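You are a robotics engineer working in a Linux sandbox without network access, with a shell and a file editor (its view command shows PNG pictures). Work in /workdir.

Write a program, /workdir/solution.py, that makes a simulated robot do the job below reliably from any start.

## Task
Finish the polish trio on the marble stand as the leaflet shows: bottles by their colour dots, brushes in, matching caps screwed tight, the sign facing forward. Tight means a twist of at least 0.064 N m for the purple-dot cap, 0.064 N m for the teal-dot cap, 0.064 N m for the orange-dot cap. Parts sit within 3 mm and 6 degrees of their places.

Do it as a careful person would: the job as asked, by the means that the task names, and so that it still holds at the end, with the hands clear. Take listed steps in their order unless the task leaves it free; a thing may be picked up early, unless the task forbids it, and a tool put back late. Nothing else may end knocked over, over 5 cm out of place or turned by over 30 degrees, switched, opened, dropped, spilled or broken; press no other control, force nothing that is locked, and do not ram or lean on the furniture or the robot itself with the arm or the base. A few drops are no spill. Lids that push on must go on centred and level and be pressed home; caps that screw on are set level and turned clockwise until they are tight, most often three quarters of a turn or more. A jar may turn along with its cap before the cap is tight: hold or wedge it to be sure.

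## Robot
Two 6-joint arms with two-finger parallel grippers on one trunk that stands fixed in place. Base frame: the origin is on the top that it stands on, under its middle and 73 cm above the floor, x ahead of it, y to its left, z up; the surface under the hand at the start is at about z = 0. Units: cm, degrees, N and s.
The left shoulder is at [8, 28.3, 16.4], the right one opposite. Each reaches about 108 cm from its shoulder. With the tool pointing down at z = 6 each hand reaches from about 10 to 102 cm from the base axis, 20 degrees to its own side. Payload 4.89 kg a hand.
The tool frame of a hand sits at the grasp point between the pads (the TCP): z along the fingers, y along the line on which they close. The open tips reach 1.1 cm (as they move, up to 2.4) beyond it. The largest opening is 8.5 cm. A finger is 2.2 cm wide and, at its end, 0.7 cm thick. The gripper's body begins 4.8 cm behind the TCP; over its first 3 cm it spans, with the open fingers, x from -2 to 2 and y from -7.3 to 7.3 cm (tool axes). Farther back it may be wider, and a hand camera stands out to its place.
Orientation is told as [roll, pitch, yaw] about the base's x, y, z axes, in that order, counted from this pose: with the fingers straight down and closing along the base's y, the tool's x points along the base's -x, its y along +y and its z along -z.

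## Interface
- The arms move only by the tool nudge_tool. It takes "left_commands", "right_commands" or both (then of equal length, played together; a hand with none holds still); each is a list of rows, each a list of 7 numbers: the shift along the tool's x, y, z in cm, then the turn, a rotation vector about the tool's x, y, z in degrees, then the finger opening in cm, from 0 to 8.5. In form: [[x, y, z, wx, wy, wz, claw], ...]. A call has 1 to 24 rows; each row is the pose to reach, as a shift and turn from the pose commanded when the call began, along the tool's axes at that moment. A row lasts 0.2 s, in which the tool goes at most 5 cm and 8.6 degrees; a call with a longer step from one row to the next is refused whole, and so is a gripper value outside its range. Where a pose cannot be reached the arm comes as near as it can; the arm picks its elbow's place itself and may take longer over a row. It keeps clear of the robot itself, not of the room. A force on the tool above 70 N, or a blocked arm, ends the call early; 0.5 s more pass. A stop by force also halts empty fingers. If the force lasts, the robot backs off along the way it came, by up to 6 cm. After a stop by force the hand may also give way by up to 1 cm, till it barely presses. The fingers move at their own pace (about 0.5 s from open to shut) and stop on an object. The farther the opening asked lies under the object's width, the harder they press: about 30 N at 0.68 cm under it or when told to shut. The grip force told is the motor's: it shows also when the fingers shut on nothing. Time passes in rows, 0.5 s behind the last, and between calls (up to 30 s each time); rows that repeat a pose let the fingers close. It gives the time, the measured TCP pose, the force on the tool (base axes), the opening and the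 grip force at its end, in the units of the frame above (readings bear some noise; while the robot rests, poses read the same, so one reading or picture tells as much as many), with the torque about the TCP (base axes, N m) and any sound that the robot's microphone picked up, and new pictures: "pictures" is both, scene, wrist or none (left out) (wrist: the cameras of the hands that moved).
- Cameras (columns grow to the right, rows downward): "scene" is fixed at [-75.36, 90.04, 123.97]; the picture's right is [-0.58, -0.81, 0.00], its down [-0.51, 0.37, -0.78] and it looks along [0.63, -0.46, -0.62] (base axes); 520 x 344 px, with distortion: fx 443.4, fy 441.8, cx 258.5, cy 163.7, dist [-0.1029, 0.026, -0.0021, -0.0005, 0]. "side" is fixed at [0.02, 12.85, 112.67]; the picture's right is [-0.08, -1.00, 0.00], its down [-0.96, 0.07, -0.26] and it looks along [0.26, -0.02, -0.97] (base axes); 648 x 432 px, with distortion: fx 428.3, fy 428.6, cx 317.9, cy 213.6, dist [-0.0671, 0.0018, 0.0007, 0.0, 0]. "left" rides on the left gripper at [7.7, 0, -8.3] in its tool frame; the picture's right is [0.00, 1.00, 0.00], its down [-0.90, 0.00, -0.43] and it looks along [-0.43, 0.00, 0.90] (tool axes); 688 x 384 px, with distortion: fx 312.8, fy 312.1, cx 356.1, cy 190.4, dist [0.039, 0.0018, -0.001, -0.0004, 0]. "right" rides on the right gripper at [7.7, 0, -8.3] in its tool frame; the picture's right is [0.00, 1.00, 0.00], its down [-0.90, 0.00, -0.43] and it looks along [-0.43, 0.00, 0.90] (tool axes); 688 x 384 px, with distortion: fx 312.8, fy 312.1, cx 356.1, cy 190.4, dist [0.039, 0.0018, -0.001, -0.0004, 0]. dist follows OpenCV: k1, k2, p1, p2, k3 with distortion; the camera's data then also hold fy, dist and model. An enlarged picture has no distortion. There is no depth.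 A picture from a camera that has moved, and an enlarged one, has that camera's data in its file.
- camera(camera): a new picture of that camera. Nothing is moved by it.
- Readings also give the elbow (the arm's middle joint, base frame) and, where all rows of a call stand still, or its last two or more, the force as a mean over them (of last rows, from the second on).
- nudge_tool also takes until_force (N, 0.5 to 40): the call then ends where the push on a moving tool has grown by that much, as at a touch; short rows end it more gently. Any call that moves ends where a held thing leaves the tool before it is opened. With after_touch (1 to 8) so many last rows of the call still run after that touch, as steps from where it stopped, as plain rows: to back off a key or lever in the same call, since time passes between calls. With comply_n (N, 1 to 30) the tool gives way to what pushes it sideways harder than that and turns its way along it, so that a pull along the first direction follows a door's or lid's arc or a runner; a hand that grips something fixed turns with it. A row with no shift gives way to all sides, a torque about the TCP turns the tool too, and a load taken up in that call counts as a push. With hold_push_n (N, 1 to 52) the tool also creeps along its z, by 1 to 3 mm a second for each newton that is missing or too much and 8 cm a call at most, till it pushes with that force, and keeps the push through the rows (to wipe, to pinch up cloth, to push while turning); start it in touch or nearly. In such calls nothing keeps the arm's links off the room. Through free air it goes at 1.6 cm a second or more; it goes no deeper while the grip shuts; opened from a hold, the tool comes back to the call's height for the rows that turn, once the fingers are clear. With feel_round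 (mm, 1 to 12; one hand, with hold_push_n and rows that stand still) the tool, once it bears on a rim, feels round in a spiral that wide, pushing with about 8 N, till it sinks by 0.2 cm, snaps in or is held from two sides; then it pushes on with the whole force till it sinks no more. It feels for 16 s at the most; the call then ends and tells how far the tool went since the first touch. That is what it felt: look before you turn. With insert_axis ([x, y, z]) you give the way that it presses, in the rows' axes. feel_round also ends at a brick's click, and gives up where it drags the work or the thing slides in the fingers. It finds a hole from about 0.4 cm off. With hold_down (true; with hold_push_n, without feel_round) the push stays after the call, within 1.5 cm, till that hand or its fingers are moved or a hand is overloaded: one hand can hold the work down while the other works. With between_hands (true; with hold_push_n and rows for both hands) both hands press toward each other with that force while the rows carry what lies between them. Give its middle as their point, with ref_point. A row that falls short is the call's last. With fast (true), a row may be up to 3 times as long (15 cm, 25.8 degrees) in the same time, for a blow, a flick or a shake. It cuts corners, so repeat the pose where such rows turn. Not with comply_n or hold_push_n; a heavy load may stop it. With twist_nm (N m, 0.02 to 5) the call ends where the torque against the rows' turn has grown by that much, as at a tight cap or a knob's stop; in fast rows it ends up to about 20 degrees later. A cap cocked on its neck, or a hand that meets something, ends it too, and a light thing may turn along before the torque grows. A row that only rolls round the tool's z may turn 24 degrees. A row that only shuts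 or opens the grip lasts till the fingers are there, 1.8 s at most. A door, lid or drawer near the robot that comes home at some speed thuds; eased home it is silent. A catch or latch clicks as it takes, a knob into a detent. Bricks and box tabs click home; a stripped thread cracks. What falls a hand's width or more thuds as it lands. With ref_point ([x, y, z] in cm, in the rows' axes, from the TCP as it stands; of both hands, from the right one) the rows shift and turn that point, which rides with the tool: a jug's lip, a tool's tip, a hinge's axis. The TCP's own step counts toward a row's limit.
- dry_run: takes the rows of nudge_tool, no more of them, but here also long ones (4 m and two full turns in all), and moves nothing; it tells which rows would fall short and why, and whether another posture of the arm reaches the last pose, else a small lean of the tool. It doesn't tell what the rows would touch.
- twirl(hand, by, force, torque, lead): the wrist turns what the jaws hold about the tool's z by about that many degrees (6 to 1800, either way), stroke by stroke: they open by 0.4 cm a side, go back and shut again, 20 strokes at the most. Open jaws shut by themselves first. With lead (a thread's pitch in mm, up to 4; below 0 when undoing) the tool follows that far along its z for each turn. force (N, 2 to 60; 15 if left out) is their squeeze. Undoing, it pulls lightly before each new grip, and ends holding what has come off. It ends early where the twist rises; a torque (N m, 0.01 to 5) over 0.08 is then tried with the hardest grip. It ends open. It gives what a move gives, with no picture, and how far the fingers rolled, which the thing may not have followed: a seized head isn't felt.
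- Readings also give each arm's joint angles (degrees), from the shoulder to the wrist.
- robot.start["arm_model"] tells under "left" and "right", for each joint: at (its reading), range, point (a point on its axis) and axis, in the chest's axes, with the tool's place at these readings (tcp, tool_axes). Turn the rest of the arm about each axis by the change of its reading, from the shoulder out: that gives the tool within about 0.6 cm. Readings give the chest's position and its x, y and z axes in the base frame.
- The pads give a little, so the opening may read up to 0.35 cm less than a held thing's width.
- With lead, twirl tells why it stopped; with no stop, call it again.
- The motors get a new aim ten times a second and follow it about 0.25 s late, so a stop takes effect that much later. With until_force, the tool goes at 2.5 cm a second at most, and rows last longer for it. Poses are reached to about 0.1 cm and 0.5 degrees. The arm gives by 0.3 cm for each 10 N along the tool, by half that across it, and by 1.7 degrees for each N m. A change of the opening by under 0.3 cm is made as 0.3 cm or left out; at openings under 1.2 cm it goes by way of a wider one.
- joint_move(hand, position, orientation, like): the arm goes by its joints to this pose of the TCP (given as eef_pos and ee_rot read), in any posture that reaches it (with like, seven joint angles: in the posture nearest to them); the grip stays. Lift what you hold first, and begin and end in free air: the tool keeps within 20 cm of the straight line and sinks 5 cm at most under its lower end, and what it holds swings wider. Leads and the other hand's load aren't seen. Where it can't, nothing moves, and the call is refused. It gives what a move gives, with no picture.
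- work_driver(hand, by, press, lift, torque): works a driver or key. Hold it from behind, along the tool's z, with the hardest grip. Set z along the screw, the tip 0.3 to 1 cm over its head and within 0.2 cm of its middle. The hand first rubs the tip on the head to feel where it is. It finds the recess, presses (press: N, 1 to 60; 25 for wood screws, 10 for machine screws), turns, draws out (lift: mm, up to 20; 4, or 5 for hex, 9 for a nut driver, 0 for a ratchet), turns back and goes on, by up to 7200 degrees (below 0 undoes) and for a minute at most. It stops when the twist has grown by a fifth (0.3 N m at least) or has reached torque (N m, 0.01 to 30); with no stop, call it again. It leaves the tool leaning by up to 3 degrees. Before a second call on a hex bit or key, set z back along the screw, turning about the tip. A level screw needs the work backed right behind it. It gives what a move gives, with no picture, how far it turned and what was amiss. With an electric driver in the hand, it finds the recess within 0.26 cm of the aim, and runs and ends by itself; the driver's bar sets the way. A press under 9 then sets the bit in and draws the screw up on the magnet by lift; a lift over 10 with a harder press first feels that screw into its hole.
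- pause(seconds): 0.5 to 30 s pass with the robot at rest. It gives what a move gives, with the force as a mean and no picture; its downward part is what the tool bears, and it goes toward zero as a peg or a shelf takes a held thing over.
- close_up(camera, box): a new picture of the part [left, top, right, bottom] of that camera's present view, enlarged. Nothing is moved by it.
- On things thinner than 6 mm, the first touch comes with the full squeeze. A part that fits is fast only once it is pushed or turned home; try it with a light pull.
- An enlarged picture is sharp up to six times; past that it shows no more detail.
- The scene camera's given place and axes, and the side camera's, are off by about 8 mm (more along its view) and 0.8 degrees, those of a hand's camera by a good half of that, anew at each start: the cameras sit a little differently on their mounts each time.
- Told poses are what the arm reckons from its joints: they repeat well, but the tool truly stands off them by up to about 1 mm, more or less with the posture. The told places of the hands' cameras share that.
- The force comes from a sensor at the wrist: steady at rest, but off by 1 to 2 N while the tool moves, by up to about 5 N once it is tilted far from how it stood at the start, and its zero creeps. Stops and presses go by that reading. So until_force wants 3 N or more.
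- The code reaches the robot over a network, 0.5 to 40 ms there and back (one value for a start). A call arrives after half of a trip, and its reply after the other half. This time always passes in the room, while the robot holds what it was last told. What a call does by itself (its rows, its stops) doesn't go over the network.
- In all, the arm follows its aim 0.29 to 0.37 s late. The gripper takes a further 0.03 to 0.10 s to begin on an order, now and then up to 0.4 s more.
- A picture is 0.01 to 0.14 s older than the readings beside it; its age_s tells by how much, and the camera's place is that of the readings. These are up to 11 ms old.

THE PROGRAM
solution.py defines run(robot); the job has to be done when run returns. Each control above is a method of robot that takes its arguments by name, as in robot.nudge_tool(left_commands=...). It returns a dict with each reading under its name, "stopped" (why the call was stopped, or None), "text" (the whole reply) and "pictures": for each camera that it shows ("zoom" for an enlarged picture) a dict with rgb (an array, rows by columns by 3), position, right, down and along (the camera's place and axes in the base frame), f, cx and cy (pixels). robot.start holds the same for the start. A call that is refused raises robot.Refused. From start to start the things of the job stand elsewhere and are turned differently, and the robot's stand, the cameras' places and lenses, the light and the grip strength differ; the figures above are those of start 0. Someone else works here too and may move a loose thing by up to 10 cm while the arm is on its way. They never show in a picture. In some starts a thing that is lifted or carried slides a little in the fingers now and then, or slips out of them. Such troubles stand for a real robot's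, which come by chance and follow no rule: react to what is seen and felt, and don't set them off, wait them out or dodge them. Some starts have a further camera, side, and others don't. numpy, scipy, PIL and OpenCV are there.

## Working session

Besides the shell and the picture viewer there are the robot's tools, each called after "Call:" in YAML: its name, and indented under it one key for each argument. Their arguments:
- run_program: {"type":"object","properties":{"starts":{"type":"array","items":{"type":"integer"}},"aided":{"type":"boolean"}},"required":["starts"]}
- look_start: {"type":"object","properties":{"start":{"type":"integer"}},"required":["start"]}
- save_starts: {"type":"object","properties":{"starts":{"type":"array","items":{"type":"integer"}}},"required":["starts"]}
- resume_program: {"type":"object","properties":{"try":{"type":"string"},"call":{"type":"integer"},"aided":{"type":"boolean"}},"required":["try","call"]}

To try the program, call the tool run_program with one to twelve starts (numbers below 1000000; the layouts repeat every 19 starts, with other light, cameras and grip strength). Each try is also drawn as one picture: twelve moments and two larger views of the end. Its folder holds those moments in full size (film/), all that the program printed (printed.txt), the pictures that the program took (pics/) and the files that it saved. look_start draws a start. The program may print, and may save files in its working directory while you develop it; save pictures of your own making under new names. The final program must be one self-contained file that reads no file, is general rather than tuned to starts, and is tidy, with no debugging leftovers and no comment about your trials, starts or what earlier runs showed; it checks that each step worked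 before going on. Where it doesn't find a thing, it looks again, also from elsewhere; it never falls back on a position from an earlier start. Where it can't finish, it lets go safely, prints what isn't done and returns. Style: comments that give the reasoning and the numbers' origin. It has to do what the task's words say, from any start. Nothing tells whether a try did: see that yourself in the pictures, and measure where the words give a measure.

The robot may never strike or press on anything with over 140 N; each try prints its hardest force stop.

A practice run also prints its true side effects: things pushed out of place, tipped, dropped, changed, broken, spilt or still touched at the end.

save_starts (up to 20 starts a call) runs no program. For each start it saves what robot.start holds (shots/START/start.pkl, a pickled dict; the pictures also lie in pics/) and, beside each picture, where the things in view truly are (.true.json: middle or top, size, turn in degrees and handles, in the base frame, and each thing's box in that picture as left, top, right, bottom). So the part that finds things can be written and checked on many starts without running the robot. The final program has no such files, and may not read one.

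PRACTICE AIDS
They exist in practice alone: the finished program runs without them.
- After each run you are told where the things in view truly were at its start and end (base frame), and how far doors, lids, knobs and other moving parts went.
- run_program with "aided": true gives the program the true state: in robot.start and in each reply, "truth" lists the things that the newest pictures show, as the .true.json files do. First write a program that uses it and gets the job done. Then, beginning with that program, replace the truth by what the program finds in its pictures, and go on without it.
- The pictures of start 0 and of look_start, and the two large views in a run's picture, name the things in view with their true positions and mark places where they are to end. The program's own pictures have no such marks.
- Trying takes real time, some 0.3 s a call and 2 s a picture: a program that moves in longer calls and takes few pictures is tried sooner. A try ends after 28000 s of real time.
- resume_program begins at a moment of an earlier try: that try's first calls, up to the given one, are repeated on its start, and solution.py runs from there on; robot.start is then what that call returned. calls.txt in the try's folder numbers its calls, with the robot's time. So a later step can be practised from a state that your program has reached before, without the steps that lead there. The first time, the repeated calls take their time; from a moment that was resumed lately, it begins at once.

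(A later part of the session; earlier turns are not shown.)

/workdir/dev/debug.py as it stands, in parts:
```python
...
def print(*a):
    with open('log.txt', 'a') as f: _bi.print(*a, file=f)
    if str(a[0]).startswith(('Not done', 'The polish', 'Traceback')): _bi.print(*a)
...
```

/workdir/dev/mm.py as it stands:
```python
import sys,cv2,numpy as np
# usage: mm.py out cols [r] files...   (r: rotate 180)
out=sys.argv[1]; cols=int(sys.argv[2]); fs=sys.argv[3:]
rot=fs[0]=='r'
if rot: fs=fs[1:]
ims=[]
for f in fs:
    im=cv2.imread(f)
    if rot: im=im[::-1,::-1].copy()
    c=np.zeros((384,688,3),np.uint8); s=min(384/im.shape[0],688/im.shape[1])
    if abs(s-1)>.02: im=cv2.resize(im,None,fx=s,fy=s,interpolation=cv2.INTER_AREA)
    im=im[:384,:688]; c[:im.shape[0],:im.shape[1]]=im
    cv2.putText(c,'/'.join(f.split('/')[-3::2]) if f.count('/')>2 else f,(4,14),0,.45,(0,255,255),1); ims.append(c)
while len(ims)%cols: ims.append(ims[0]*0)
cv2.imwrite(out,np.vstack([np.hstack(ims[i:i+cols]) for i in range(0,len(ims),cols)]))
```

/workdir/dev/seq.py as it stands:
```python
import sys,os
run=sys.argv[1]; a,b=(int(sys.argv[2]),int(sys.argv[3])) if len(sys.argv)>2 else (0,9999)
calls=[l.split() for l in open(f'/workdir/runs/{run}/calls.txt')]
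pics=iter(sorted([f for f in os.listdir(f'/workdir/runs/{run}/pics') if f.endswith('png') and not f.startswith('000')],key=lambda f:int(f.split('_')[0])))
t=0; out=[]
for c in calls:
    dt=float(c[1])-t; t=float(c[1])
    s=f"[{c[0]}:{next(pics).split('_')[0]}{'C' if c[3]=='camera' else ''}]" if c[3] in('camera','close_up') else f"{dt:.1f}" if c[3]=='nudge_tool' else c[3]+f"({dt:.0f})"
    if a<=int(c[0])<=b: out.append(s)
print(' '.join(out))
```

Call:
run_program:
  starts: [1036,1037,1038,1039,1040,1041,1042,1043,1044,1046,1054]

```text
start 1036: the program ran to its end; ended at 1588 s after 703 calls; force stops 0; side effects: none; picture: runs/036_start1036/film.png
truly, at the start (base frame, cm): open polish bottle middle [35.5, 12.8, 3.3], turned -80.0 degrees; polish brush middle [37.8, -19.7, 4.4], turned -88.0 degrees; open polish bottle middle [34.7, 19.9, 3.3], turned 71.0 degrees; polish brush middle [38.0, -23.9, 4.4], turned -88.0 degrees; open polish bottle middle [15.6, 10.5, 2.7], turned 58.0 degrees; polish brush middle [38.1, -28.1, 4.4], turned -88.0 degrees; header sign middle [42.4, 17.0, 6.4], turned -88.0 degrees; purple-dot cap middle [32.8, -19.2, 1.6], turned -139.0 degrees; teal-dot cap middle [18.1, -21.7, 1.0], turned 70.0 degrees; orange-dot cap middle [17.2, -35.1, 1.0], turned -178.0 degrees; leaflet middle [59.7, -1.4, 13.3], turned -82.0 degrees; swatch stick middle [39.9, 34.8, 1.8], turned -89.0 degrees; leaflet middle [58.4, 56.5, 13.3], turned -90.0 degrees; swatch stick middle [36.3, 34.8, 1.8], turned -90.0 degrees; swatch stick middle [32.6, 34.8, 1.8], turned -91.0 degrees; knurled knob middle [38.5, 47.5, 0.7], turned -90.0 degrees
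truly, at the end (base frame, cm): open polish bottle middle [30.1, 0.6, 4.1], turned -90.0 degrees; open polish bottle middle [30.1, -5.0, 4.1], turned 0.0 degrees; polish brush middle [30.0, -10.6, 5.3], turned -75.0 degrees; open polish bottle middle [30.0, -10.6, 4.1], turned 88.0 degrees; polish brush middle [30.1, -5.1, 5.3], turned -74.0 degrees; header sign middle [33.9, -5.1, 7.2], turned -90.0 degrees; purple-dot cap middle [30.1, 0.6, 7.5], turned -100.0 degrees; teal-dot cap middle [30.1, -5.0, 7.5], turned 139.0 degrees; orange-dot cap middle [30.0, -10.6, 7.5], turned -121.0 degrees
Trying again: the teal cap is gone: the fingers shut to 1.33 cm, not 1.96 cm
The polish trio is finished.

start 1037: the program ran to its end; ended at 1368 s after 573 calls; force stops 0; side effects: none; picture: runs/036_start1037/film.png
truly, at the start (base frame, cm): open polish bottle middle [24.5, 24.2, 3.3], turned -54.0 degrees; polish brush middle [38.5, -11.3, 4.4], turned -90.0 degrees; open polish bottle middle [26.8, 32.7, 3.3], turned -96.0 degrees; polish brush middle [38.5, -15.5, 4.4], turned -90.0 degrees; open polish bottle middle [18.8, 3.4, 2.7], turned 93.0 degrees; polish brush middle [38.5, -19.7, 4.4], turned -90.0 degrees; header sign middle [34.8, 28.5, 6.4], turned -90.0 degrees; purple-dot cap middle [24.6, -8.1, 1.6], turned 22.0 degrees; teal-dot cap middle [18.2, -5.5, 1.0], turned 168.0 degrees; orange-dot cap middle [13.8, -12.5, 1.0], turned -35.0 degrees; leaflet middle [58.4, 66.5, 13.3], turned -90.0 degrees; spacer collar middle [41.0, 66.5, 0.5], turned -90.0 degrees; knurled knob middle [38.5, 57.5, 0.7], turned -90.0 degrees; leaflet middle [55.4, 10.8, 13.3], turned -91.0 degrees; marble bottle stand middle [31.0, 5.0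, 1.4], turned -90.0 degrees; fan stand middle [27.5, 66.5, 3.2], turned -90.0 degrees
truly, at the end (base frame, cm): open polish bottle middle [30.0, 10.7, 4.1], turned -91.0 degrees; polish brush middle [30.0, 10.7, 5.3], turned -42.0 degrees; open polish bottle middle [30.0, 5.0, 4.1], turned 180.0 degrees; polish brush middle [30.0, -0.6, 5.3], turned -77.0 degrees; open polish bottle middle [30.1, -0.5, 4.1], turned 90.0 degrees; polish brush middle [30.1, 4.9, 5.3], turned -50.0 degrees; header sign middle [33.9, 5.0, 7.2], turned -90.0 degrees; purple-dot cap middle [30.0, 10.7, 7.5], turned -96.0 degrees; teal-dot cap middle [30.0, 5.0, 7.5], turned 95.0 degrees; orange-dot cap middle [30.1, -0.5, 7.5], turned 161.0 degrees
The polish trio is finished.

start 1038: the program ran to its end; ended at 1209 s after 488 calls; force stops 0; side effects: none; picture: runs/036_start1038/film.png
truly, at the start (base frame, cm): open polish bottle middle [33.5, 6.4, 2.5], turned 100.0 degrees; polish brush middle [39.3, -20.4, 4.4], turned -92.0 degrees; open polish bottle middle [34.0, 23.1, 3.3], turned -8.0 degrees; open polish bottle middle [26.3, 11.4, 3.3], turned -43.0 degrees; header sign middle [40.6, 14.8, 6.4], turned -103.0 degrees; purple-dot cap middle [31.8, -19.8, 2.5], turned -92.0 degrees; teal-dot cap middle [19.4, -14.6, 1.0], turned -64.0 degrees; orange-dot cap middle [14.5, -29.1, 1.0], turned 24.0 degrees; leaflet middle [59.3, 4.3, 13.3], turned -93.0 degrees; leaflet middle [58.4, 56.5, 13.3], turned -90.0 degrees; swatch stick middle [39.9, 34.8, 1.8], turned -89.0 degrees; swatch stick middle [36.3, 34.8, 1.8], turned -90.0 degrees; knurled knob middle [38.5, 47.5, 0.7], turned -90.0 degrees; swatch stick middle [32.6, 34.8, 1.8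], turned -91.0 degrees; marble bottle stand middle [31.0, -5.0, 1.4], turned -90.0 degrees; swatch stick middle [29.4, 34.8, 1.8], turned -89.0 degrees
truly, at the end (base frame, cm): open polish bottle middle [30.0, 0.7, 4.1], turned 91.0 degrees; polish brush middle [29.9, 0.7, 5.3], turned -45.0 degrees; open polish bottle middle [29.9, -5.0, 4.1], turned -1.0 degrees; polish brush middle [29.9, -10.6, 5.3], turned -48.0 degrees; open polish bottle middle [29.9, -10.6, 4.1], turned -92.0 degrees; header sign middle [33.9, -5.0, 7.2], turned -90.0 degrees; purple-dot cap middle [29.9, 0.7, 7.5], turned 119.0 degrees; teal-dot cap middle [29.9, -5.0, 7.5], turned -104.0 degrees; orange-dot cap middle [29.9, -10.6, 7.5], turned 90.0 degrees
The polish trio is finished.

start 1039: the program ran to its end; ended at 1569 s after 654 calls; force stops 0; side effects: none; picture: runs/036_start1039/film.png
truly, at the start (base frame, cm): open polish bottle middle [27.1, 9.5, 3.3], turned 105.0 degrees; polish brush middle [37.6, -20.4, 4.4], turned -91.0 degrees; open polish bottle middle [29.8, 26.9, 1.5], turned -26.0 degrees; polish brush middle [37.5, -24.6, 4.4], turned -91.0 degrees; open polish bottle middle [16.7, 14.4, 1.5], turned 53.0 degrees; polish brush middle [37.5, -28.8, 4.4], turned -91.0 degrees; header sign middle [37.0, 15.7, 6.4], turned -95.0 degrees; purple-dot cap middle [34.5, -20.6, 1.6], turned 169.0 degrees; teal-dot cap middle [15.1, -25.9, 1.0], turned 52.0 degrees; orange-dot cap middle [30.2, -26.3, 1.6], turned -46.0 degrees; leaflet middle [56.4, -16.3, 13.3], turned -86.0 degrees; leaflet middle [58.4, 56.5, 13.3], turned -90.0 degrees; swatch stick middle [39.9, 34.8, 1.8], turned -89.0 degrees; knurled knob middle [38.5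, 47.5, 0.7], turned -90.0 degrees; swatch stick middle [36.3, 34.8, 1.8], turned -90.0 degrees; marble bottle stand middle [31.0, -5.0, 1.4], turned -90.0 degrees
truly, at the end (base frame, cm): open polish bottle middle [29.8, 0.2, 4.1], turned 89.0 degrees; polish brush middle [29.7, 0.3, 5.3], turned -46.0 degrees; open polish bottle middle [29.7, -5.4, 4.1], turned -2.0 degrees; polish brush middle [29.6, -11.1, 5.3], turned -73.0 degrees; open polish bottle middle [29.5, -11.1, 4.1], turned -1.0 degrees; polish brush middle [29.7, -5.3, 5.3], turned -79.0 degrees; header sign middle [33.6, -5.5, 7.2], turned -91.0 degrees; purple-dot cap middle [29.8, 0.2, 7.5], turned -97.0 degrees; teal-dot cap middle [29.7, -5.4, 7.5], turned 2.0 degrees; orange-dot cap middle [29.5, -11.1, 7.5], turned 13.0 degrees
Trying again: the orange bottle: it does not sit in its place
Trying again: the orange bottle: it is no longer where it was
Trying again: the purple cap: the arm fell short
Trying again: the orange cap: the fingers met something
The polish trio is finished.

start 1040: the program ran to its end; ended at 1416 s after 565 calls; force stops 0; side effects: none; picture: runs/036_start1040/film.png
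truly, at the start (base frame, cm): open polish bottle middle [35.8, 14.7, 3.3], turned 99.0 degrees; polish brush middle [40.0, -16.7, 4.4], turned -92.0 degrees; open polish bottle middle [34.7, 21.9, 3.3], turned 125.0 degrees; polish brush middle [39.8, -20.9, 4.4], turned -92.0 degrees; open polish bottle middle [19.4, 26.0, 2.7], turned -47.0 degrees; polish brush middle [39.7, -25.1, 4.4], turned -92.0 degrees; header sign middle [42.2, 19.3, 6.4], turned -95.0 degrees; purple-dot cap middle [35.4, -17.9, 1.6], turned -157.0 degrees; teal-dot cap middle [15.1, -13.5, 1.0], turned -6.0 degrees; orange-dot cap middle [41.9, -32.9, 1.0], turned -71.0 degrees; leaflet middle [58.3, -9.3, 13.3], turned -93.0 degrees; leaflet middle [58.4, 61.5, 13.3], turned -90.0 degrees; marble bottle stand middle [31.0, 0.0, 1.4], turned -90.0 degrees; bottle board middle [35.2, 20.0, 1.3], turned -95.0 degrees; brush rack middle [34.8, -20.8, 2.9], turned -92.0 degrees; knurled knob middle [38.5, 52.5, 0.7], turned -90.0 degrees
truly, at the end (base frame, cm): open polish bottle middle [30.0, 5.6, 4.1], turned 91.0 degrees; polish brush middle [30.0, 5.5, 5.3], turned -40.0 degrees; open polish bottle middle [30.0, 0.0, 4.1], turned 91.0 degrees; polish brush middle [30.0, -5.6, 5.3], turned -104.0 degrees; open polish bottle middle [30.0, -5.6, 4.1], turned -90.0 degrees; polish brush middle [30.0, 0.1, 5.3], turned -165.0 degrees; header sign middle [33.9, 0.0, 7.2], turned -90.0 degrees; purple-dot cap middle [30.0, 5.6, 7.5], turned -98.0 degrees; teal-dot cap middle [30.0, 0.0, 7.5], turned -75.0 degrees; orange-dot cap middle [30.0, -5.6, 7.5], turned -103.0 degrees
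The polish trio is finished.

start 1041: the program ran to its end; ended at 1424 s after 579 calls; force stops 0; side effects: none; picture: runs/036_start1041/film.png
truly, at the start (base frame, cm): open polish bottle middle [30.4, 26.5, 3.3], turned 75.0 degrees; polish brush middle [40.5, -10.6, 4.4], turned -88.0 degrees; open polish bottle middle [34.6, 31.4, 3.3], turned -103.0 degrees; polish brush middle [40.7, -14.8, 4.4], turned -88.0 degrees; open polish bottle middle [4.3, 10.5, 2.7], turned 102.0 degrees; polish brush middle [40.8, -19.0, 4.4], turned -88.0 degrees; header sign middle [42.0, 26.2, 6.4], turned -97.0 degrees; purple-dot cap middle [31.8, -8.2, 1.6], turned -151.0 degrees; teal-dot cap middle [28.6, -16.5, 1.6], turned -92.0 degrees; orange-dot cap middle [24.3, -28.4, 1.0], turned -169.0 degrees; leaflet middle [58.4, 66.5, 13.3], turned -90.0 degrees; leaflet middle [58.9, 0.2, 13.3], turned -89.0 degrees; swatch stick middle [39.9, 44.8, 1.8], turned -89.0 degrees; knurled knob middle [38.5, 57.5, 0.7], turned -90.0 degrees; swatch stick middle [36.3, 44.8, 1.8], turned -90.0 degrees; swatch stick middle [32.6, 44.8, 1.8], turned -91.0 degrees
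truly, at the end (base frame, cm): open polish bottle middle [30.0, 10.6, 4.1], turned 88.0 degrees; polish brush middle [30.0, 10.5, 5.3], turned -39.0 degrees; open polish bottle middle [30.1, 5.0, 4.1], turned 179.0 degrees; polish brush middle [30.1, -0.5, 5.3], turned -80.0 degrees; open polish bottle middle [30.1, -0.5, 4.1], turned 89.0 degrees; polish brush middle [30.1, 5.0, 5.3], turned -46.0 degrees; header sign middle [33.9, 5.0, 7.2], turned -90.0 degrees; purple-dot cap middle [30.0, 10.6, 7.5], turned -133.0 degrees; teal-dot cap middle [30.1, 5.0, 7.5], turned -116.0 degrees; orange-dot cap middle [30.1, -0.5, 7.5], turned -121.0 degrees
The polish trio is finished.

start 1042: the program ran to its end; ended at 1660 s after 715 calls; force stops 0; side effects: none; picture: runs/036_start1042/film.png
truly, at the start (base frame, cm): open polish bottle middle [38.7, 1.0, 3.1], turned -133.0 degrees; open polish bottle middle [38.7, 13.3, 3.3], turned -88.0 degrees; open polish bottle middle [6.2, -6.0, 2.7], turned 72.0 degrees; header sign middle [43.2, 9.5, 6.4], turned -90.0 degrees; purple-dot cap middle [28.2, -25.5, 2.5], turned -101.0 degrees; teal-dot cap middle [21.7, -29.1, 1.6], turned -66.0 degrees; orange-dot cap middle [19.6, -36.1, 1.6], turned 128.0 degrees; leaflet middle [59.5, -6.5, 13.3], turned -93.0 degrees; bottle board middle [36.2, 9.5, 1.3], turned -90.0 degrees; swatch stick middle [39.8, 29.8, 1.8], turned -89.0 degrees; swatch stick middle [36.2, 29.8, 1.8], turned -90.0 degrees; swatch stick middle [32.6, 29.8, 1.8], turned -91.0 degrees; swatch stick middle [29.3, 29.8, 1.8], turned -89.0 degrees
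truly, at the end (base frame, cm): open polish bottle middle [30.1, -4.4, 4.1], turned -179.0 degrees; open polish bottle middle [30.0, -10.0, 4.1], turned -90.0 degrees; polish brush middle [30.0, -15.6, 5.3], turned -81.0 degrees; open polish bottle middle [30.0, -15.6, 4.1], turned 90.0 degrees; header sign middle [34.0, -9.9, 7.2], turned -90.0 degrees; purple-dot cap middle [30.1, -4.4, 7.5], turned 80.0 degrees; teal-dot cap middle [30.0, -10.0, 7.5], turned -118.0 degrees; orange-dot cap middle [30.0, -15.6, 7.5], turned -151.0 degrees
Trying again: the orange cap: it is no longer where it was
Trying again: no cap is in reach
The polish trio is finished.

start 1043: the program ran to its end; ended at 1382 s after 574 calls; force stops 0; side effects: none; picture: runs/036_start1043/film.png
truly, at the start (base frame, cm): open polish bottle middle [28.6, 4.7, 3.3], turned -135.0 degrees; polish brush middle [30.8, -32.0, 4.4], turned -118.0 degrees; open polish bottle middle [27.4, 14.6, 3.3], turned -103.0 degrees; polish brush middle [28.9, -35.7, 4.4], turned -118.0 degrees; open polish bottle middle [12.4, 3.6, 1.5], turned -109.0 degrees; polish brush middle [26.9, -39.4, 4.4], turned -118.0 degrees; header sign middle [34.8, 9.5, 6.4], turned -97.0 degrees; purple-dot cap middle [30.2, -21.6, 1.0], turned -149.0 degrees; teal-dot cap middle [10.5, -24.1, 1.0], turned 152.0 degrees; orange-dot cap middle [13.7, -33.0, 1.6], turned -80.0 degrees; leaflet middle [55.0, -10.9, 13.3], turned -87.0 degrees; leaflet middle [53.4, 51.5, 13.3], turned -90.0 degrees; swatch stick middle [34.9, 29.8, 1.8], turned -89.0 degrees; swatch stick middle [31.3, 29.8, 1.8], turned -90.0 degrees; swatch stick middle [27.6, 29.8, 1.8], turned -91.0 degrees; knurled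 knob middle [33.5, 42.5, 0.7], turned -90.0 degrees
truly, at the end (base frame, cm): open polish bottle middle [25.1, -4.4, 4.1], turned -179.0 degrees; polish brush middle [25.0, -4.4, 5.3], turned -114.0 degrees; open polish bottle middle [25.0, -10.0, 4.1], turned -95.0 degrees; polish brush middle [25.1, -15.6, 5.3], turned -106.0 degrees; open polish bottle middle [25.0, -15.6, 4.1], turned -1.0 degrees; polish brush middle [25.0, -10.0, 5.3], turned -118.0 degrees; header sign middle [28.9, -10.0, 7.2], turned -90.0 degrees; purple-dot cap middle [25.1, -4.4, 7.5], turned -91.0 degrees; teal-dot cap middle [25.0, -10.0, 7.5], turned 62.0 degrees; orange-dot cap middle [25.0, -15.6, 7.5], turned -136.0 degrees; window sash middle [80.4, 33.4, 88.5], turned to 0.0 degrees (shut 0.0, open 80.0)
truly, parts that move: window sash turns from 0 (shut) to 80 (open) degrees: 0 at the start, 0 to 0 on the way, 0 at the end
The polish trio is finished.

start 1044: the program ran to its end; ended at 1832 s after 815 calls; force stops 0; side effects: none; picture: runs/036_start1044/film.png
truly, at the start (base frame, cm): open polish bottle middle [30.3, 19.9, 3.3], turned 45.0 degrees; open polish bottle middle [29.4, 27.5, 3.3], turned -133.0 degrees; open polish bottle middle [12.3, 1.9, 2.7], turned -156.0 degrees; header sign middle [39.6, 21.2, 6.4], turned -100.0 degrees; purple-dot cap middle [36.1, -10.9, 1.0], turned -104.0 degrees; teal-dot cap middle [19.8, -18.5, 1.0], turned -67.0 degrees; orange-dot cap middle [27.9, -28.1, 1.6], turned 109.0 degrees; leaflet middle [60.3, -5.9, 13.3], turned -82.0 degrees; leaflet middle [58.4, 61.5, 13.3], turned -90.0 degrees; swatch stick middle [39.9, 39.8, 1.8], turned -89.0 degrees; knurled knob middle [38.5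, 52.5, 0.7], turned -90.0 degrees; brush rack middle [34.3, -22.7, 2.9], turned -88.0 degrees; swatch stick middle [36.3, 39.8, 1.8], turned -90.0 degrees; spacer collar middle [41.0, 61.5, 0.5], turned -90.0 degrees; marble bottle stand middle [31.0, 0.0, 1.4], turned -90.0 degrees; swatch stick middle [32.6, 39.8, 1.8], turned -91.0 degrees
truly, at the end (base frame, cm): open polish bottle middle [30.0, 5.6, 4.1], turned 1.0 degrees; open polish bottle middle [29.9, 0.1, 4.1], turned 179.0 degrees; polish brush middle [29.9, -5.6, 5.3], turned -61.0 degrees; open polish bottle middle [29.9, -5.6, 4.1], turned -90.0 degrees; polish brush middle [29.9, 0.1, 5.3], turned -77.0 degrees; header sign middle [33.9, 0.0, 7.2], turned -90.0 degrees; purple-dot cap middle [30.0, 5.6, 7.5], turned -135.0 degrees; teal-dot cap middle [29.9, 0.1, 7.5], turned -104.0 degrees; orange-dot cap middle [29.9, -5.6, 7.5], turned 175.0 degrees
Trying again: the teal cap: no free way
Trying again: the orange cap is gone: it is no longer where it was
The polish trio is finished.

start 1046: the program ran to its end; ended at 1393 s after 600 calls; force stops 0; side effects: none; picture: runs/036_start1046/film.png
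truly, at the start (base frame, cm): open polish bottle middle [28.6, 12.3, 3.3], turned -81.0 degrees; polish brush middle [38.5, -21.3, 4.4], turned -90.0 degrees; open polish bottle middle [26.9, 23.6, 3.3], turned -175.0 degrees; polish brush middle [38.5, -25.5, 4.4], turned -90.0 degrees; open polish bottle middle [21.7, 10.6, 3.3], turned -155.0 degrees; polish brush middle [38.5, -29.7, 4.4], turned -90.0 degrees; header sign middle [35.5, 16.4, 6.4], turned -89.0 degrees; purple-dot cap middle [35.5, -16.4, 1.3], turned 146.0 degrees; teal-dot cap middle [19.3, -17.0, 1.0], turned -96.0 degrees; orange-dot cap middle [26.6, -38.3, 1.0], turned 78.0 degrees; leaflet middle [56.6, -0.8, 13.3], turned -86.0 degrees; leaflet middle [58.4, 56.5, 13.3], turned -90.0 degrees; brush rack middle [33.5, -25.5, 2.9], turned -90.0 degrees; swatch stick middle [39.9, 34.8, 1.8], turned -89.0 degrees; knurled knob middle [38.5, 47.5, 0.7], turned -90.0 degrees; marble bottle stand middle [31.0, -5.0, 1.4], turned -90.0 degrees
truly, at the end (base frame, cm): open polish bottle middle [30.0, 0.7, 4.1], turned -90.0 degrees; polish brush middle [30.0, 0.7, 5.3], turned -44.0 degrees; open polish bottle middle [30.0, -5.0, 4.1], turned 178.0 degrees; polish brush middle [30.1, -10.7, 5.3], turned -92.0 degrees; open polish bottle middle [30.1, -10.6, 4.1], turned 178.0 degrees; polish brush middle [30.1, -5.1, 5.3], turned -59.0 degrees; header sign middle [34.0, -5.0, 7.2], turned -90.0 degrees; purple-dot cap middle [30.0, 0.7, 7.5], turned -46.0 degrees; teal-dot cap middle [30.0, -5.0, 7.5], turned -120.0 degrees; orange-dot cap middle [30.1, -10.6, 7.5], turned 86.0 degrees
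Trying again: the purple bottle: it has slipped in the fingers or out of them
The polish trio is finished.

start 1054: the program ran to its end; ended at 1948 s after 833 calls; force stops 0; side effects: none; picture: runs/036_start1054/film.png
truly, at the start (base frame, cm): open polish bottle middle [28.9, 16.3, 3.3], turned -31.0 degrees; polish brush middle [33.5, -21.3, 4.4], turned -90.0 degrees; open polish bottle middle [31.5, 27.4, 1.5], turned -148.0 degrees; polish brush middle [33.5, -25.5, 4.4], turned -90.0 degrees; open polish bottle middle [13.3, 1.3, 2.7], turned -68.0 degrees; polish brush middle [33.5, -29.7, 4.4], turned -90.0 degrees; header sign middle [36.7, 15.3, 6.4], turned -100.0 degrees; purple-dot cap middle [28.1, -17.3, 1.4], turned 67.0 degrees; teal-dot cap middle [14.7, -32.3, 1.0], turned 55.0 degrees; orange-dot cap middle [27.3, -37.2, 1.0], turned -135.0 degrees; leaflet middle [54.9, -6.2, 13.3], turned -91.0 degrees; leaflet middle [53.4, 56.5, 13.3], turned -90.0 degrees; swatch stick middle [34.9, 34.8, 1.8], turned -89.0 degrees; swatch stick middle [29.1, 35.9, 1.8], turned -54.0 degrees; swatch stick middle [27.6, 34.8, 1.8], turned -91.0 degrees; knurled knob middle [33.5, 47.5, 0.7], turned -90.0 degrees
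truly, at the end (base frame, cm): open polish bottle middle [25.1, 0.5, 4.1], turned -89.0 degrees; open polish bottle middle [25.1, -5.0, 4.1], turned -1.0 degrees; polish brush middle [25.0, -10.6, 5.3], turned -78.0 degrees; open polish bottle middle [25.0, -10.6, 4.1], turned -3.0 degrees; polish brush middle [25.1, -5.0, 5.3], turned -94.0 degrees; header sign middle [29.0, -4.9, 7.2], turned -90.0 degrees; purple-dot cap middle [25.1, 0.5, 7.5], turned -90.0 degrees; teal-dot cap middle [25.1, -5.0, 7.5], turned 159.0 degrees; orange-dot cap middle [25.0, -10.6, 7.5], turned -83.0 degrees
Trying again: the teal cap: no free way
Trying again: the teal cap is gone: the fingers shut to 1.27 cm, not 1.96 cm
Looking again: the stand has been moved
Trying again: the sign: it came to rest 2.6 cm too high
The polish trio is finished.
```

```bash
cd /workdir
python3 - <<'EOF'
import os,subprocess
# the last picture before each twirl shows the brush in its bottle (stand view from above)
fs=[]
for s in (1036,1038,1042,1044,1054):
    run=f'036_start{s}'
    calls=[l.split() for l in open(f'runs/{run}/calls.txt')]
    pics=iter(sorted([f for f in os.listdir(f'runs/{run}/pics') if f.endswith('png') and not f.startswith('000')],key=lambda f:int(f.split('_')[0])))
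    seen=[]; tw=[]
    for c in calls:
        if c[3] in('camera','close_up'): seen.append(next(pics))
        if c[3]=='twirl': tw.append(seen[-2])
    print(s,tw); fs+=[f'runs/{run}/pics/{tw[0]}']
subprocess.run(['python3','dev/mm.py','dev/a.png','3']+fs)
EOF
python3 dev/seq.py 036_start1043 470 574
```

```text
1036 ['494_zoom.png', '544_zoom.png', '624_zoom.png']
1038 ['293_zoom.png', '348_zoom.png', '396_zoom.png']
1042 ['320_zoom.png', '399_zoom.png', '638_zoom.png']
1044 ['526_zoom.png', '581_zoom.png', '659_zoom.png']
1054 ['411_zoom.png', '644_zoom.png', '729_zoom.png']
twirl(48) 1.1 2.0 1.6 [474:532] 3.3 [476:534] 3.3 [478:537] 4.5 [480:539] 5.5 1.0 [483:542] 1.9 [485:544] 1.5 [487:546] 1.9 [489:548] 5.5 1.1 [492:551] 3.7 [494:553] 1.9 [496:555] 1.7 2.1 5.4 0.9 0.9 0.8 2.0 0.8 1.3 1.9 1.9 [508:567] 3.1 [510:569] 5.6 1.0 [513:572] 2.0 [515:574] 2.1 [517:576] 3.5 [519:579] 3.7 [521:581] 1.8 [523:583] 1.4 4.4 5.4 0.9 0.8 0.9 1.9 0.9 1.3 2.0 2.0 [535:595] 3.3 [537:597] 5.5 [539:599] 1.9 [541:601] 2.6 [543:603] 3.3 [545:605] 2.0 [547:607] 2.6 [549:609] 1.5 3.9 [552:612] 5.5 0.9 0.9 0.8 1.3 4.1 2.0 4.1 0.9 0.8 0.9 3.1 3.5 1.3 2.1 2.5 [569:630] 3.3 [571:632] 2.1 [573:634] 5.9
```

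View /workdir/dev/a.png

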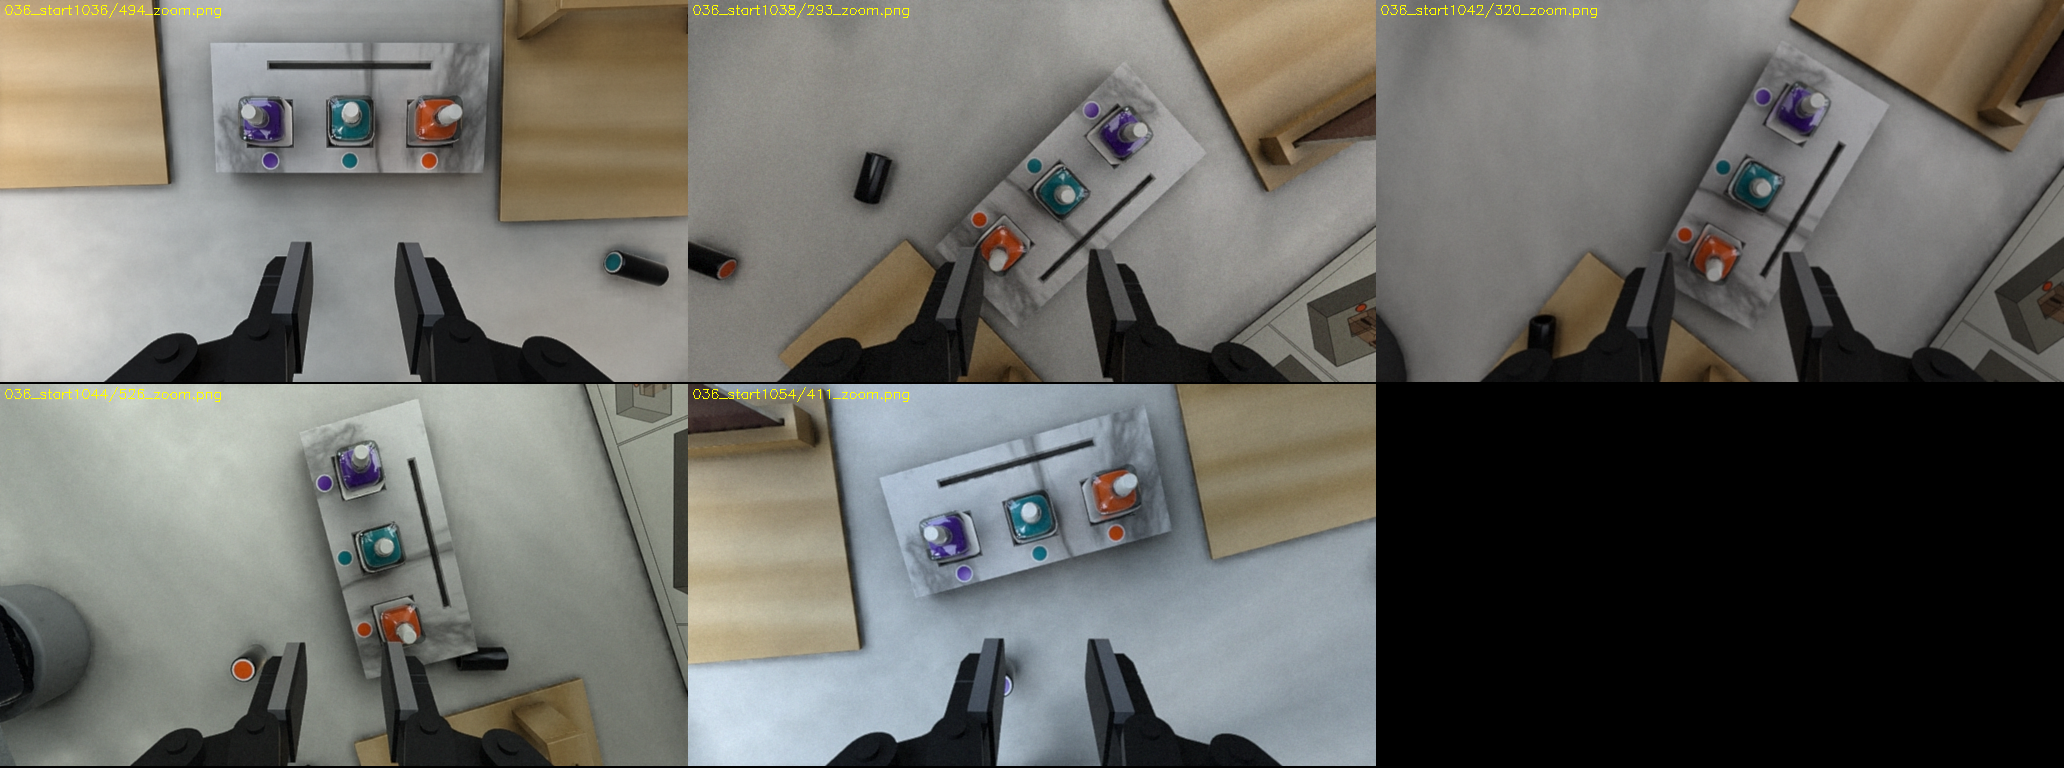

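```bash
cd /workdir && cmp solution.py dev/v3_clean.py && echo same && wc -l solution.py && ls dev/src && ls runs/036_start1043 && cat runs/036_start1043/printed.txt | tail -60
```

```text
same
2086 solution.py
00_head.py
05_dims.py
10_geometry.py
20_arm.py
30_room.py
40_rig.py
50_view.py
55_stand.py
60_survey.py
65_fit.py
70_parts.py
75_plan.py
80_scout.py
85_handler.py
90_job.py
calls.txt
film
film.png
pics
printed.txt
solution.py
The polish trio is finished.
```

```bash
cd /workdir && grep -n "def measure_turn" -A75 solution.py; grep -n "def straighten" -A75 solution.py
```

```text
1626:    def measure_turn(self, bottle):
1627-        """Measures a bottle that can only have turned in its pocket."""
1628-        hand = self.rig.active
1629-        views = self.look(hand, bottle.middle, 15, 4, skip=[bottle])
1630-        at = best_fit(views, bottle.pieces, bottle.at @ pose(axes=turn(Z, [0, -6, 6])),
1631-                      LEVEL_MOTION)
1632-        if len(views) < 2 or gap(at, bottle.at)[0] > 0.35:
1633-            raise Setback(f"the {bottle} could not be measured")
1634-        bottle.at, bottle.hand = at, hand
1635-        self.note(bottle)
1636-
1637-    def search(self, kind, views, homes=()):
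1638-        """Looks closely at the given poses and then at the likeliest ones in wide views, till all
1639-        of a kind are known."""
1640-        for colour in COLOURS if kind is BOTTLE else [None]:
1641-            def missing():
1642-                have = [part for part in self.known(kind) if colour in (None, part.colour)]
1643-                return len(have) < (1 if colour else kind.count)
1644-
1645-            if missing():
1646-                likely = likely_poses(views, kind, colour, self.stands["left"])
1647-                likely = [at for at in likely  # not inside something else
1648-                          if self.room.distance(placed(at, Z[None] * kind.half), (), False) > -0.3]
1649-                for at in [*homes, *likely[:4 if colour else 6]]:
1650-                    part = Part(kind, colour, at)
1651-                    if missing() and not any(box_distance(part.middle, *other.box) < 0.4
1652-                                             for other in self.known(kind)):
1653-                        self.inspect(part)
1654-
1655-    def map_clutter(self, views):
1656-        """Whatever has a colour or is black, and is none of the known things, is in the way."""
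1657-        masks = [view.open.copy() for view in views]
1658-        for view, mask in zip(views, masks):
1659-            for at, half in self.room.boxes.values():
1660-                if half.max() < 20:
1661-                    view.cover(mask, corners(at, half, 0.25))
1662-        points = MAP + 1.7 * Z
1663-        taken = np.maximum(vote(views, "gaudy", points, masks), vote(views, "dark", points, masks))
1664-        taken = ndimage.binary_closing(ndimage.binary_opening(taken > 0.5), iterations=3)
1665-        self.room.clutter = (ndimage.distance_transform_edt(~taken) - 0.5) * CELL
1666-
1667-
1668-# ---------------------------------------------------------------------------------------------
1669-# Handling: taking a part, putting it down, screwing a cap on.
1670-# ---------------------------------------------------------------------------------------------
1671-TOUCH = 5.0  # N: the force reading wanders by 1 to 2 N while the tool moves
1672-# Rows in cm. A stop comes 0.35 s late and the arm gives 0.03 cm per N, so creeping ends a touch
1673-# at about 11 N and the guarded pace at about 23 N.
1674-CREEP, GUARDED = 0.1, 0.3
1675-LONGEST_SLIDE = 2.2  # cm: the pads overlap a part by about this much
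1676-TWIST = 0.12  # N m: about twice the 0.064 that is asked
1677-PITCH = 2.0  # mm, of the caps' thread
1678-
1679-
1680-class Handler:
1681-    """Every move near a thing is guarded by force, and every grip is checked by its width."""
1682-
1683-    def __init__(self, scout):
1684-        self.scout, self.rig = scout, scout.rig
1685-
1686-    def holds(self, hand, width):
1687-        """Whether the fingers rest on something of that width; the pads give by up to 0.35 cm."""
1688-        return -min(0.35, width / 2) < self.rig.width(hand) - width < 0.2
1689-
1690-    def check_hold(self, plan):
1691-        if not self.holds(plan.hand, plan.width):
1692-            raise Setback("it has slipped in the fingers or out of them")
1693-
1694-    def let_go(self, hand, width):
1695-        self.rig.fingers(hand, width + 2 * RELEASE_GAP)
1696-        self.rig.load[hand] = EMPTY
1697-        self.rig.line(hand, backed(self.rig.tool(hand), RETREAT), 1.0)
1698-
1699-    def clasp(self, hand, tool, width, opening):
1700-        """From APPROACH cm behind a tool pose: goes in and shuts the fingers on something of
1701-        that width. Otherwise it comes out again."""
2022:    def straighten(self, pocket):
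2023-        """Screwing turns a bottle by 5 to 8 degrees in its pocket, and the task allows 6. Its
2024-        angle is measured to about 1 degree, and to 3 at worst."""
2025-        bottle, cap = self.seated(BOTTLE, pocket), self.seated(CAP, pocket)
2026-        self.scout.measure_turn(bottle)
2027-        degrees = self.play(pocket)[1]
2028-        cap.squared = abs(degrees) < 2
2029-        if not cap.squared:
2030-            self.handler.square(bottle, -degrees)
2031-
2032-    def raise_sign(self):
2033-        """The slot lets the sign lean by 5 degrees, which puts its middle 5 mm off. It can stand
2034-        on its edge, though."""
2035-        sign = self.seated(SIGN, 0)
2036-        self.scout.follow_stand(sign.hand)
2037-        self.handler.raise_sign(sign, self.seat(SIGN, 0, sign.hand))
2038-        if not self.scout.inspect(sign, sign.hand):
2039-            raise Lost("the sign is gone")
2040-
2041-    def open_steps(self):
2042-        """What is left to do, in the leaflet's order: (in words, how to get on with it)."""
2043-        names = {pocket: f"the {self.scout.dots[pocket + 1]} bottle" for pocket in POCKETS}
2044-        steps = [(f"the {kind.name} for {names[pocket]}" if kind is not BOTTLE else names[pocket],
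2045-                  partial(self.advance, kind))
2046-                 for kind in (BOTTLE, BRUSH, CAP) for pocket in self.empty(kind)]
2047-        # The sign would be in the way of the fingers, so the bottles are straightened before it.
2048-        for pocket in POCKETS:
2049-            cap = self.seated(CAP, pocket)
2050-            if not (cap and cap.squared):
2051-                steps.append((f"straightening {names[pocket]}", partial(self.straighten, pocket)))
2052-        sign = self.seated(SIGN, 0)
2053-        if not sign:
2054-            steps.append(("the sign", partial(self.advance, SIGN)))
2055-        if not sign or abs(self.offset(sign, 0)[0]) > 0.2:  # two thirds of the task's 3 mm
2056-            steps.append(("standing the sign upright", self.raise_sign))
2057-        return steps
2058-
2059-    def work(self):
2060-        self.rig.rise()
2061-        self.explore()
2062-        fewest, tries = len(self.open_steps()), 0
2063-        while self.open_steps() and tries < PATIENCE:
2064-            lost = False
2065-            try:
2066-                self.open_steps()[0][1]()
2067-            except Setback as why:
2068-                print("Trying again:", why)
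2069-                lost = isinstance(why, Lost)
2070-            tries += 1
2071-            if len(self.open_steps()) < fewest:
2072-                fewest, tries = len(self.open_steps()), 0
2073-            elif lost or tries % DOUBT == 0:
2074-                self.explore()
2075-                tries += 1
2076-
2077-
2078-def run(robot):
2079-    job = Job(robot)
2080-    for stage in (job.work, job.rig.park):  # the hands are empty after every step
2081-        try:
2082-            stage()
2083-        except Setback as why:
2084-            print("Stopping:", why)
2085-    undone = [words for words, _ in job.open_steps()] if job.scout.stands else ["the whole job"]
2086-    print("Not done: " + "; ".join(undone) if undone else "The polish trio is finished.")
```

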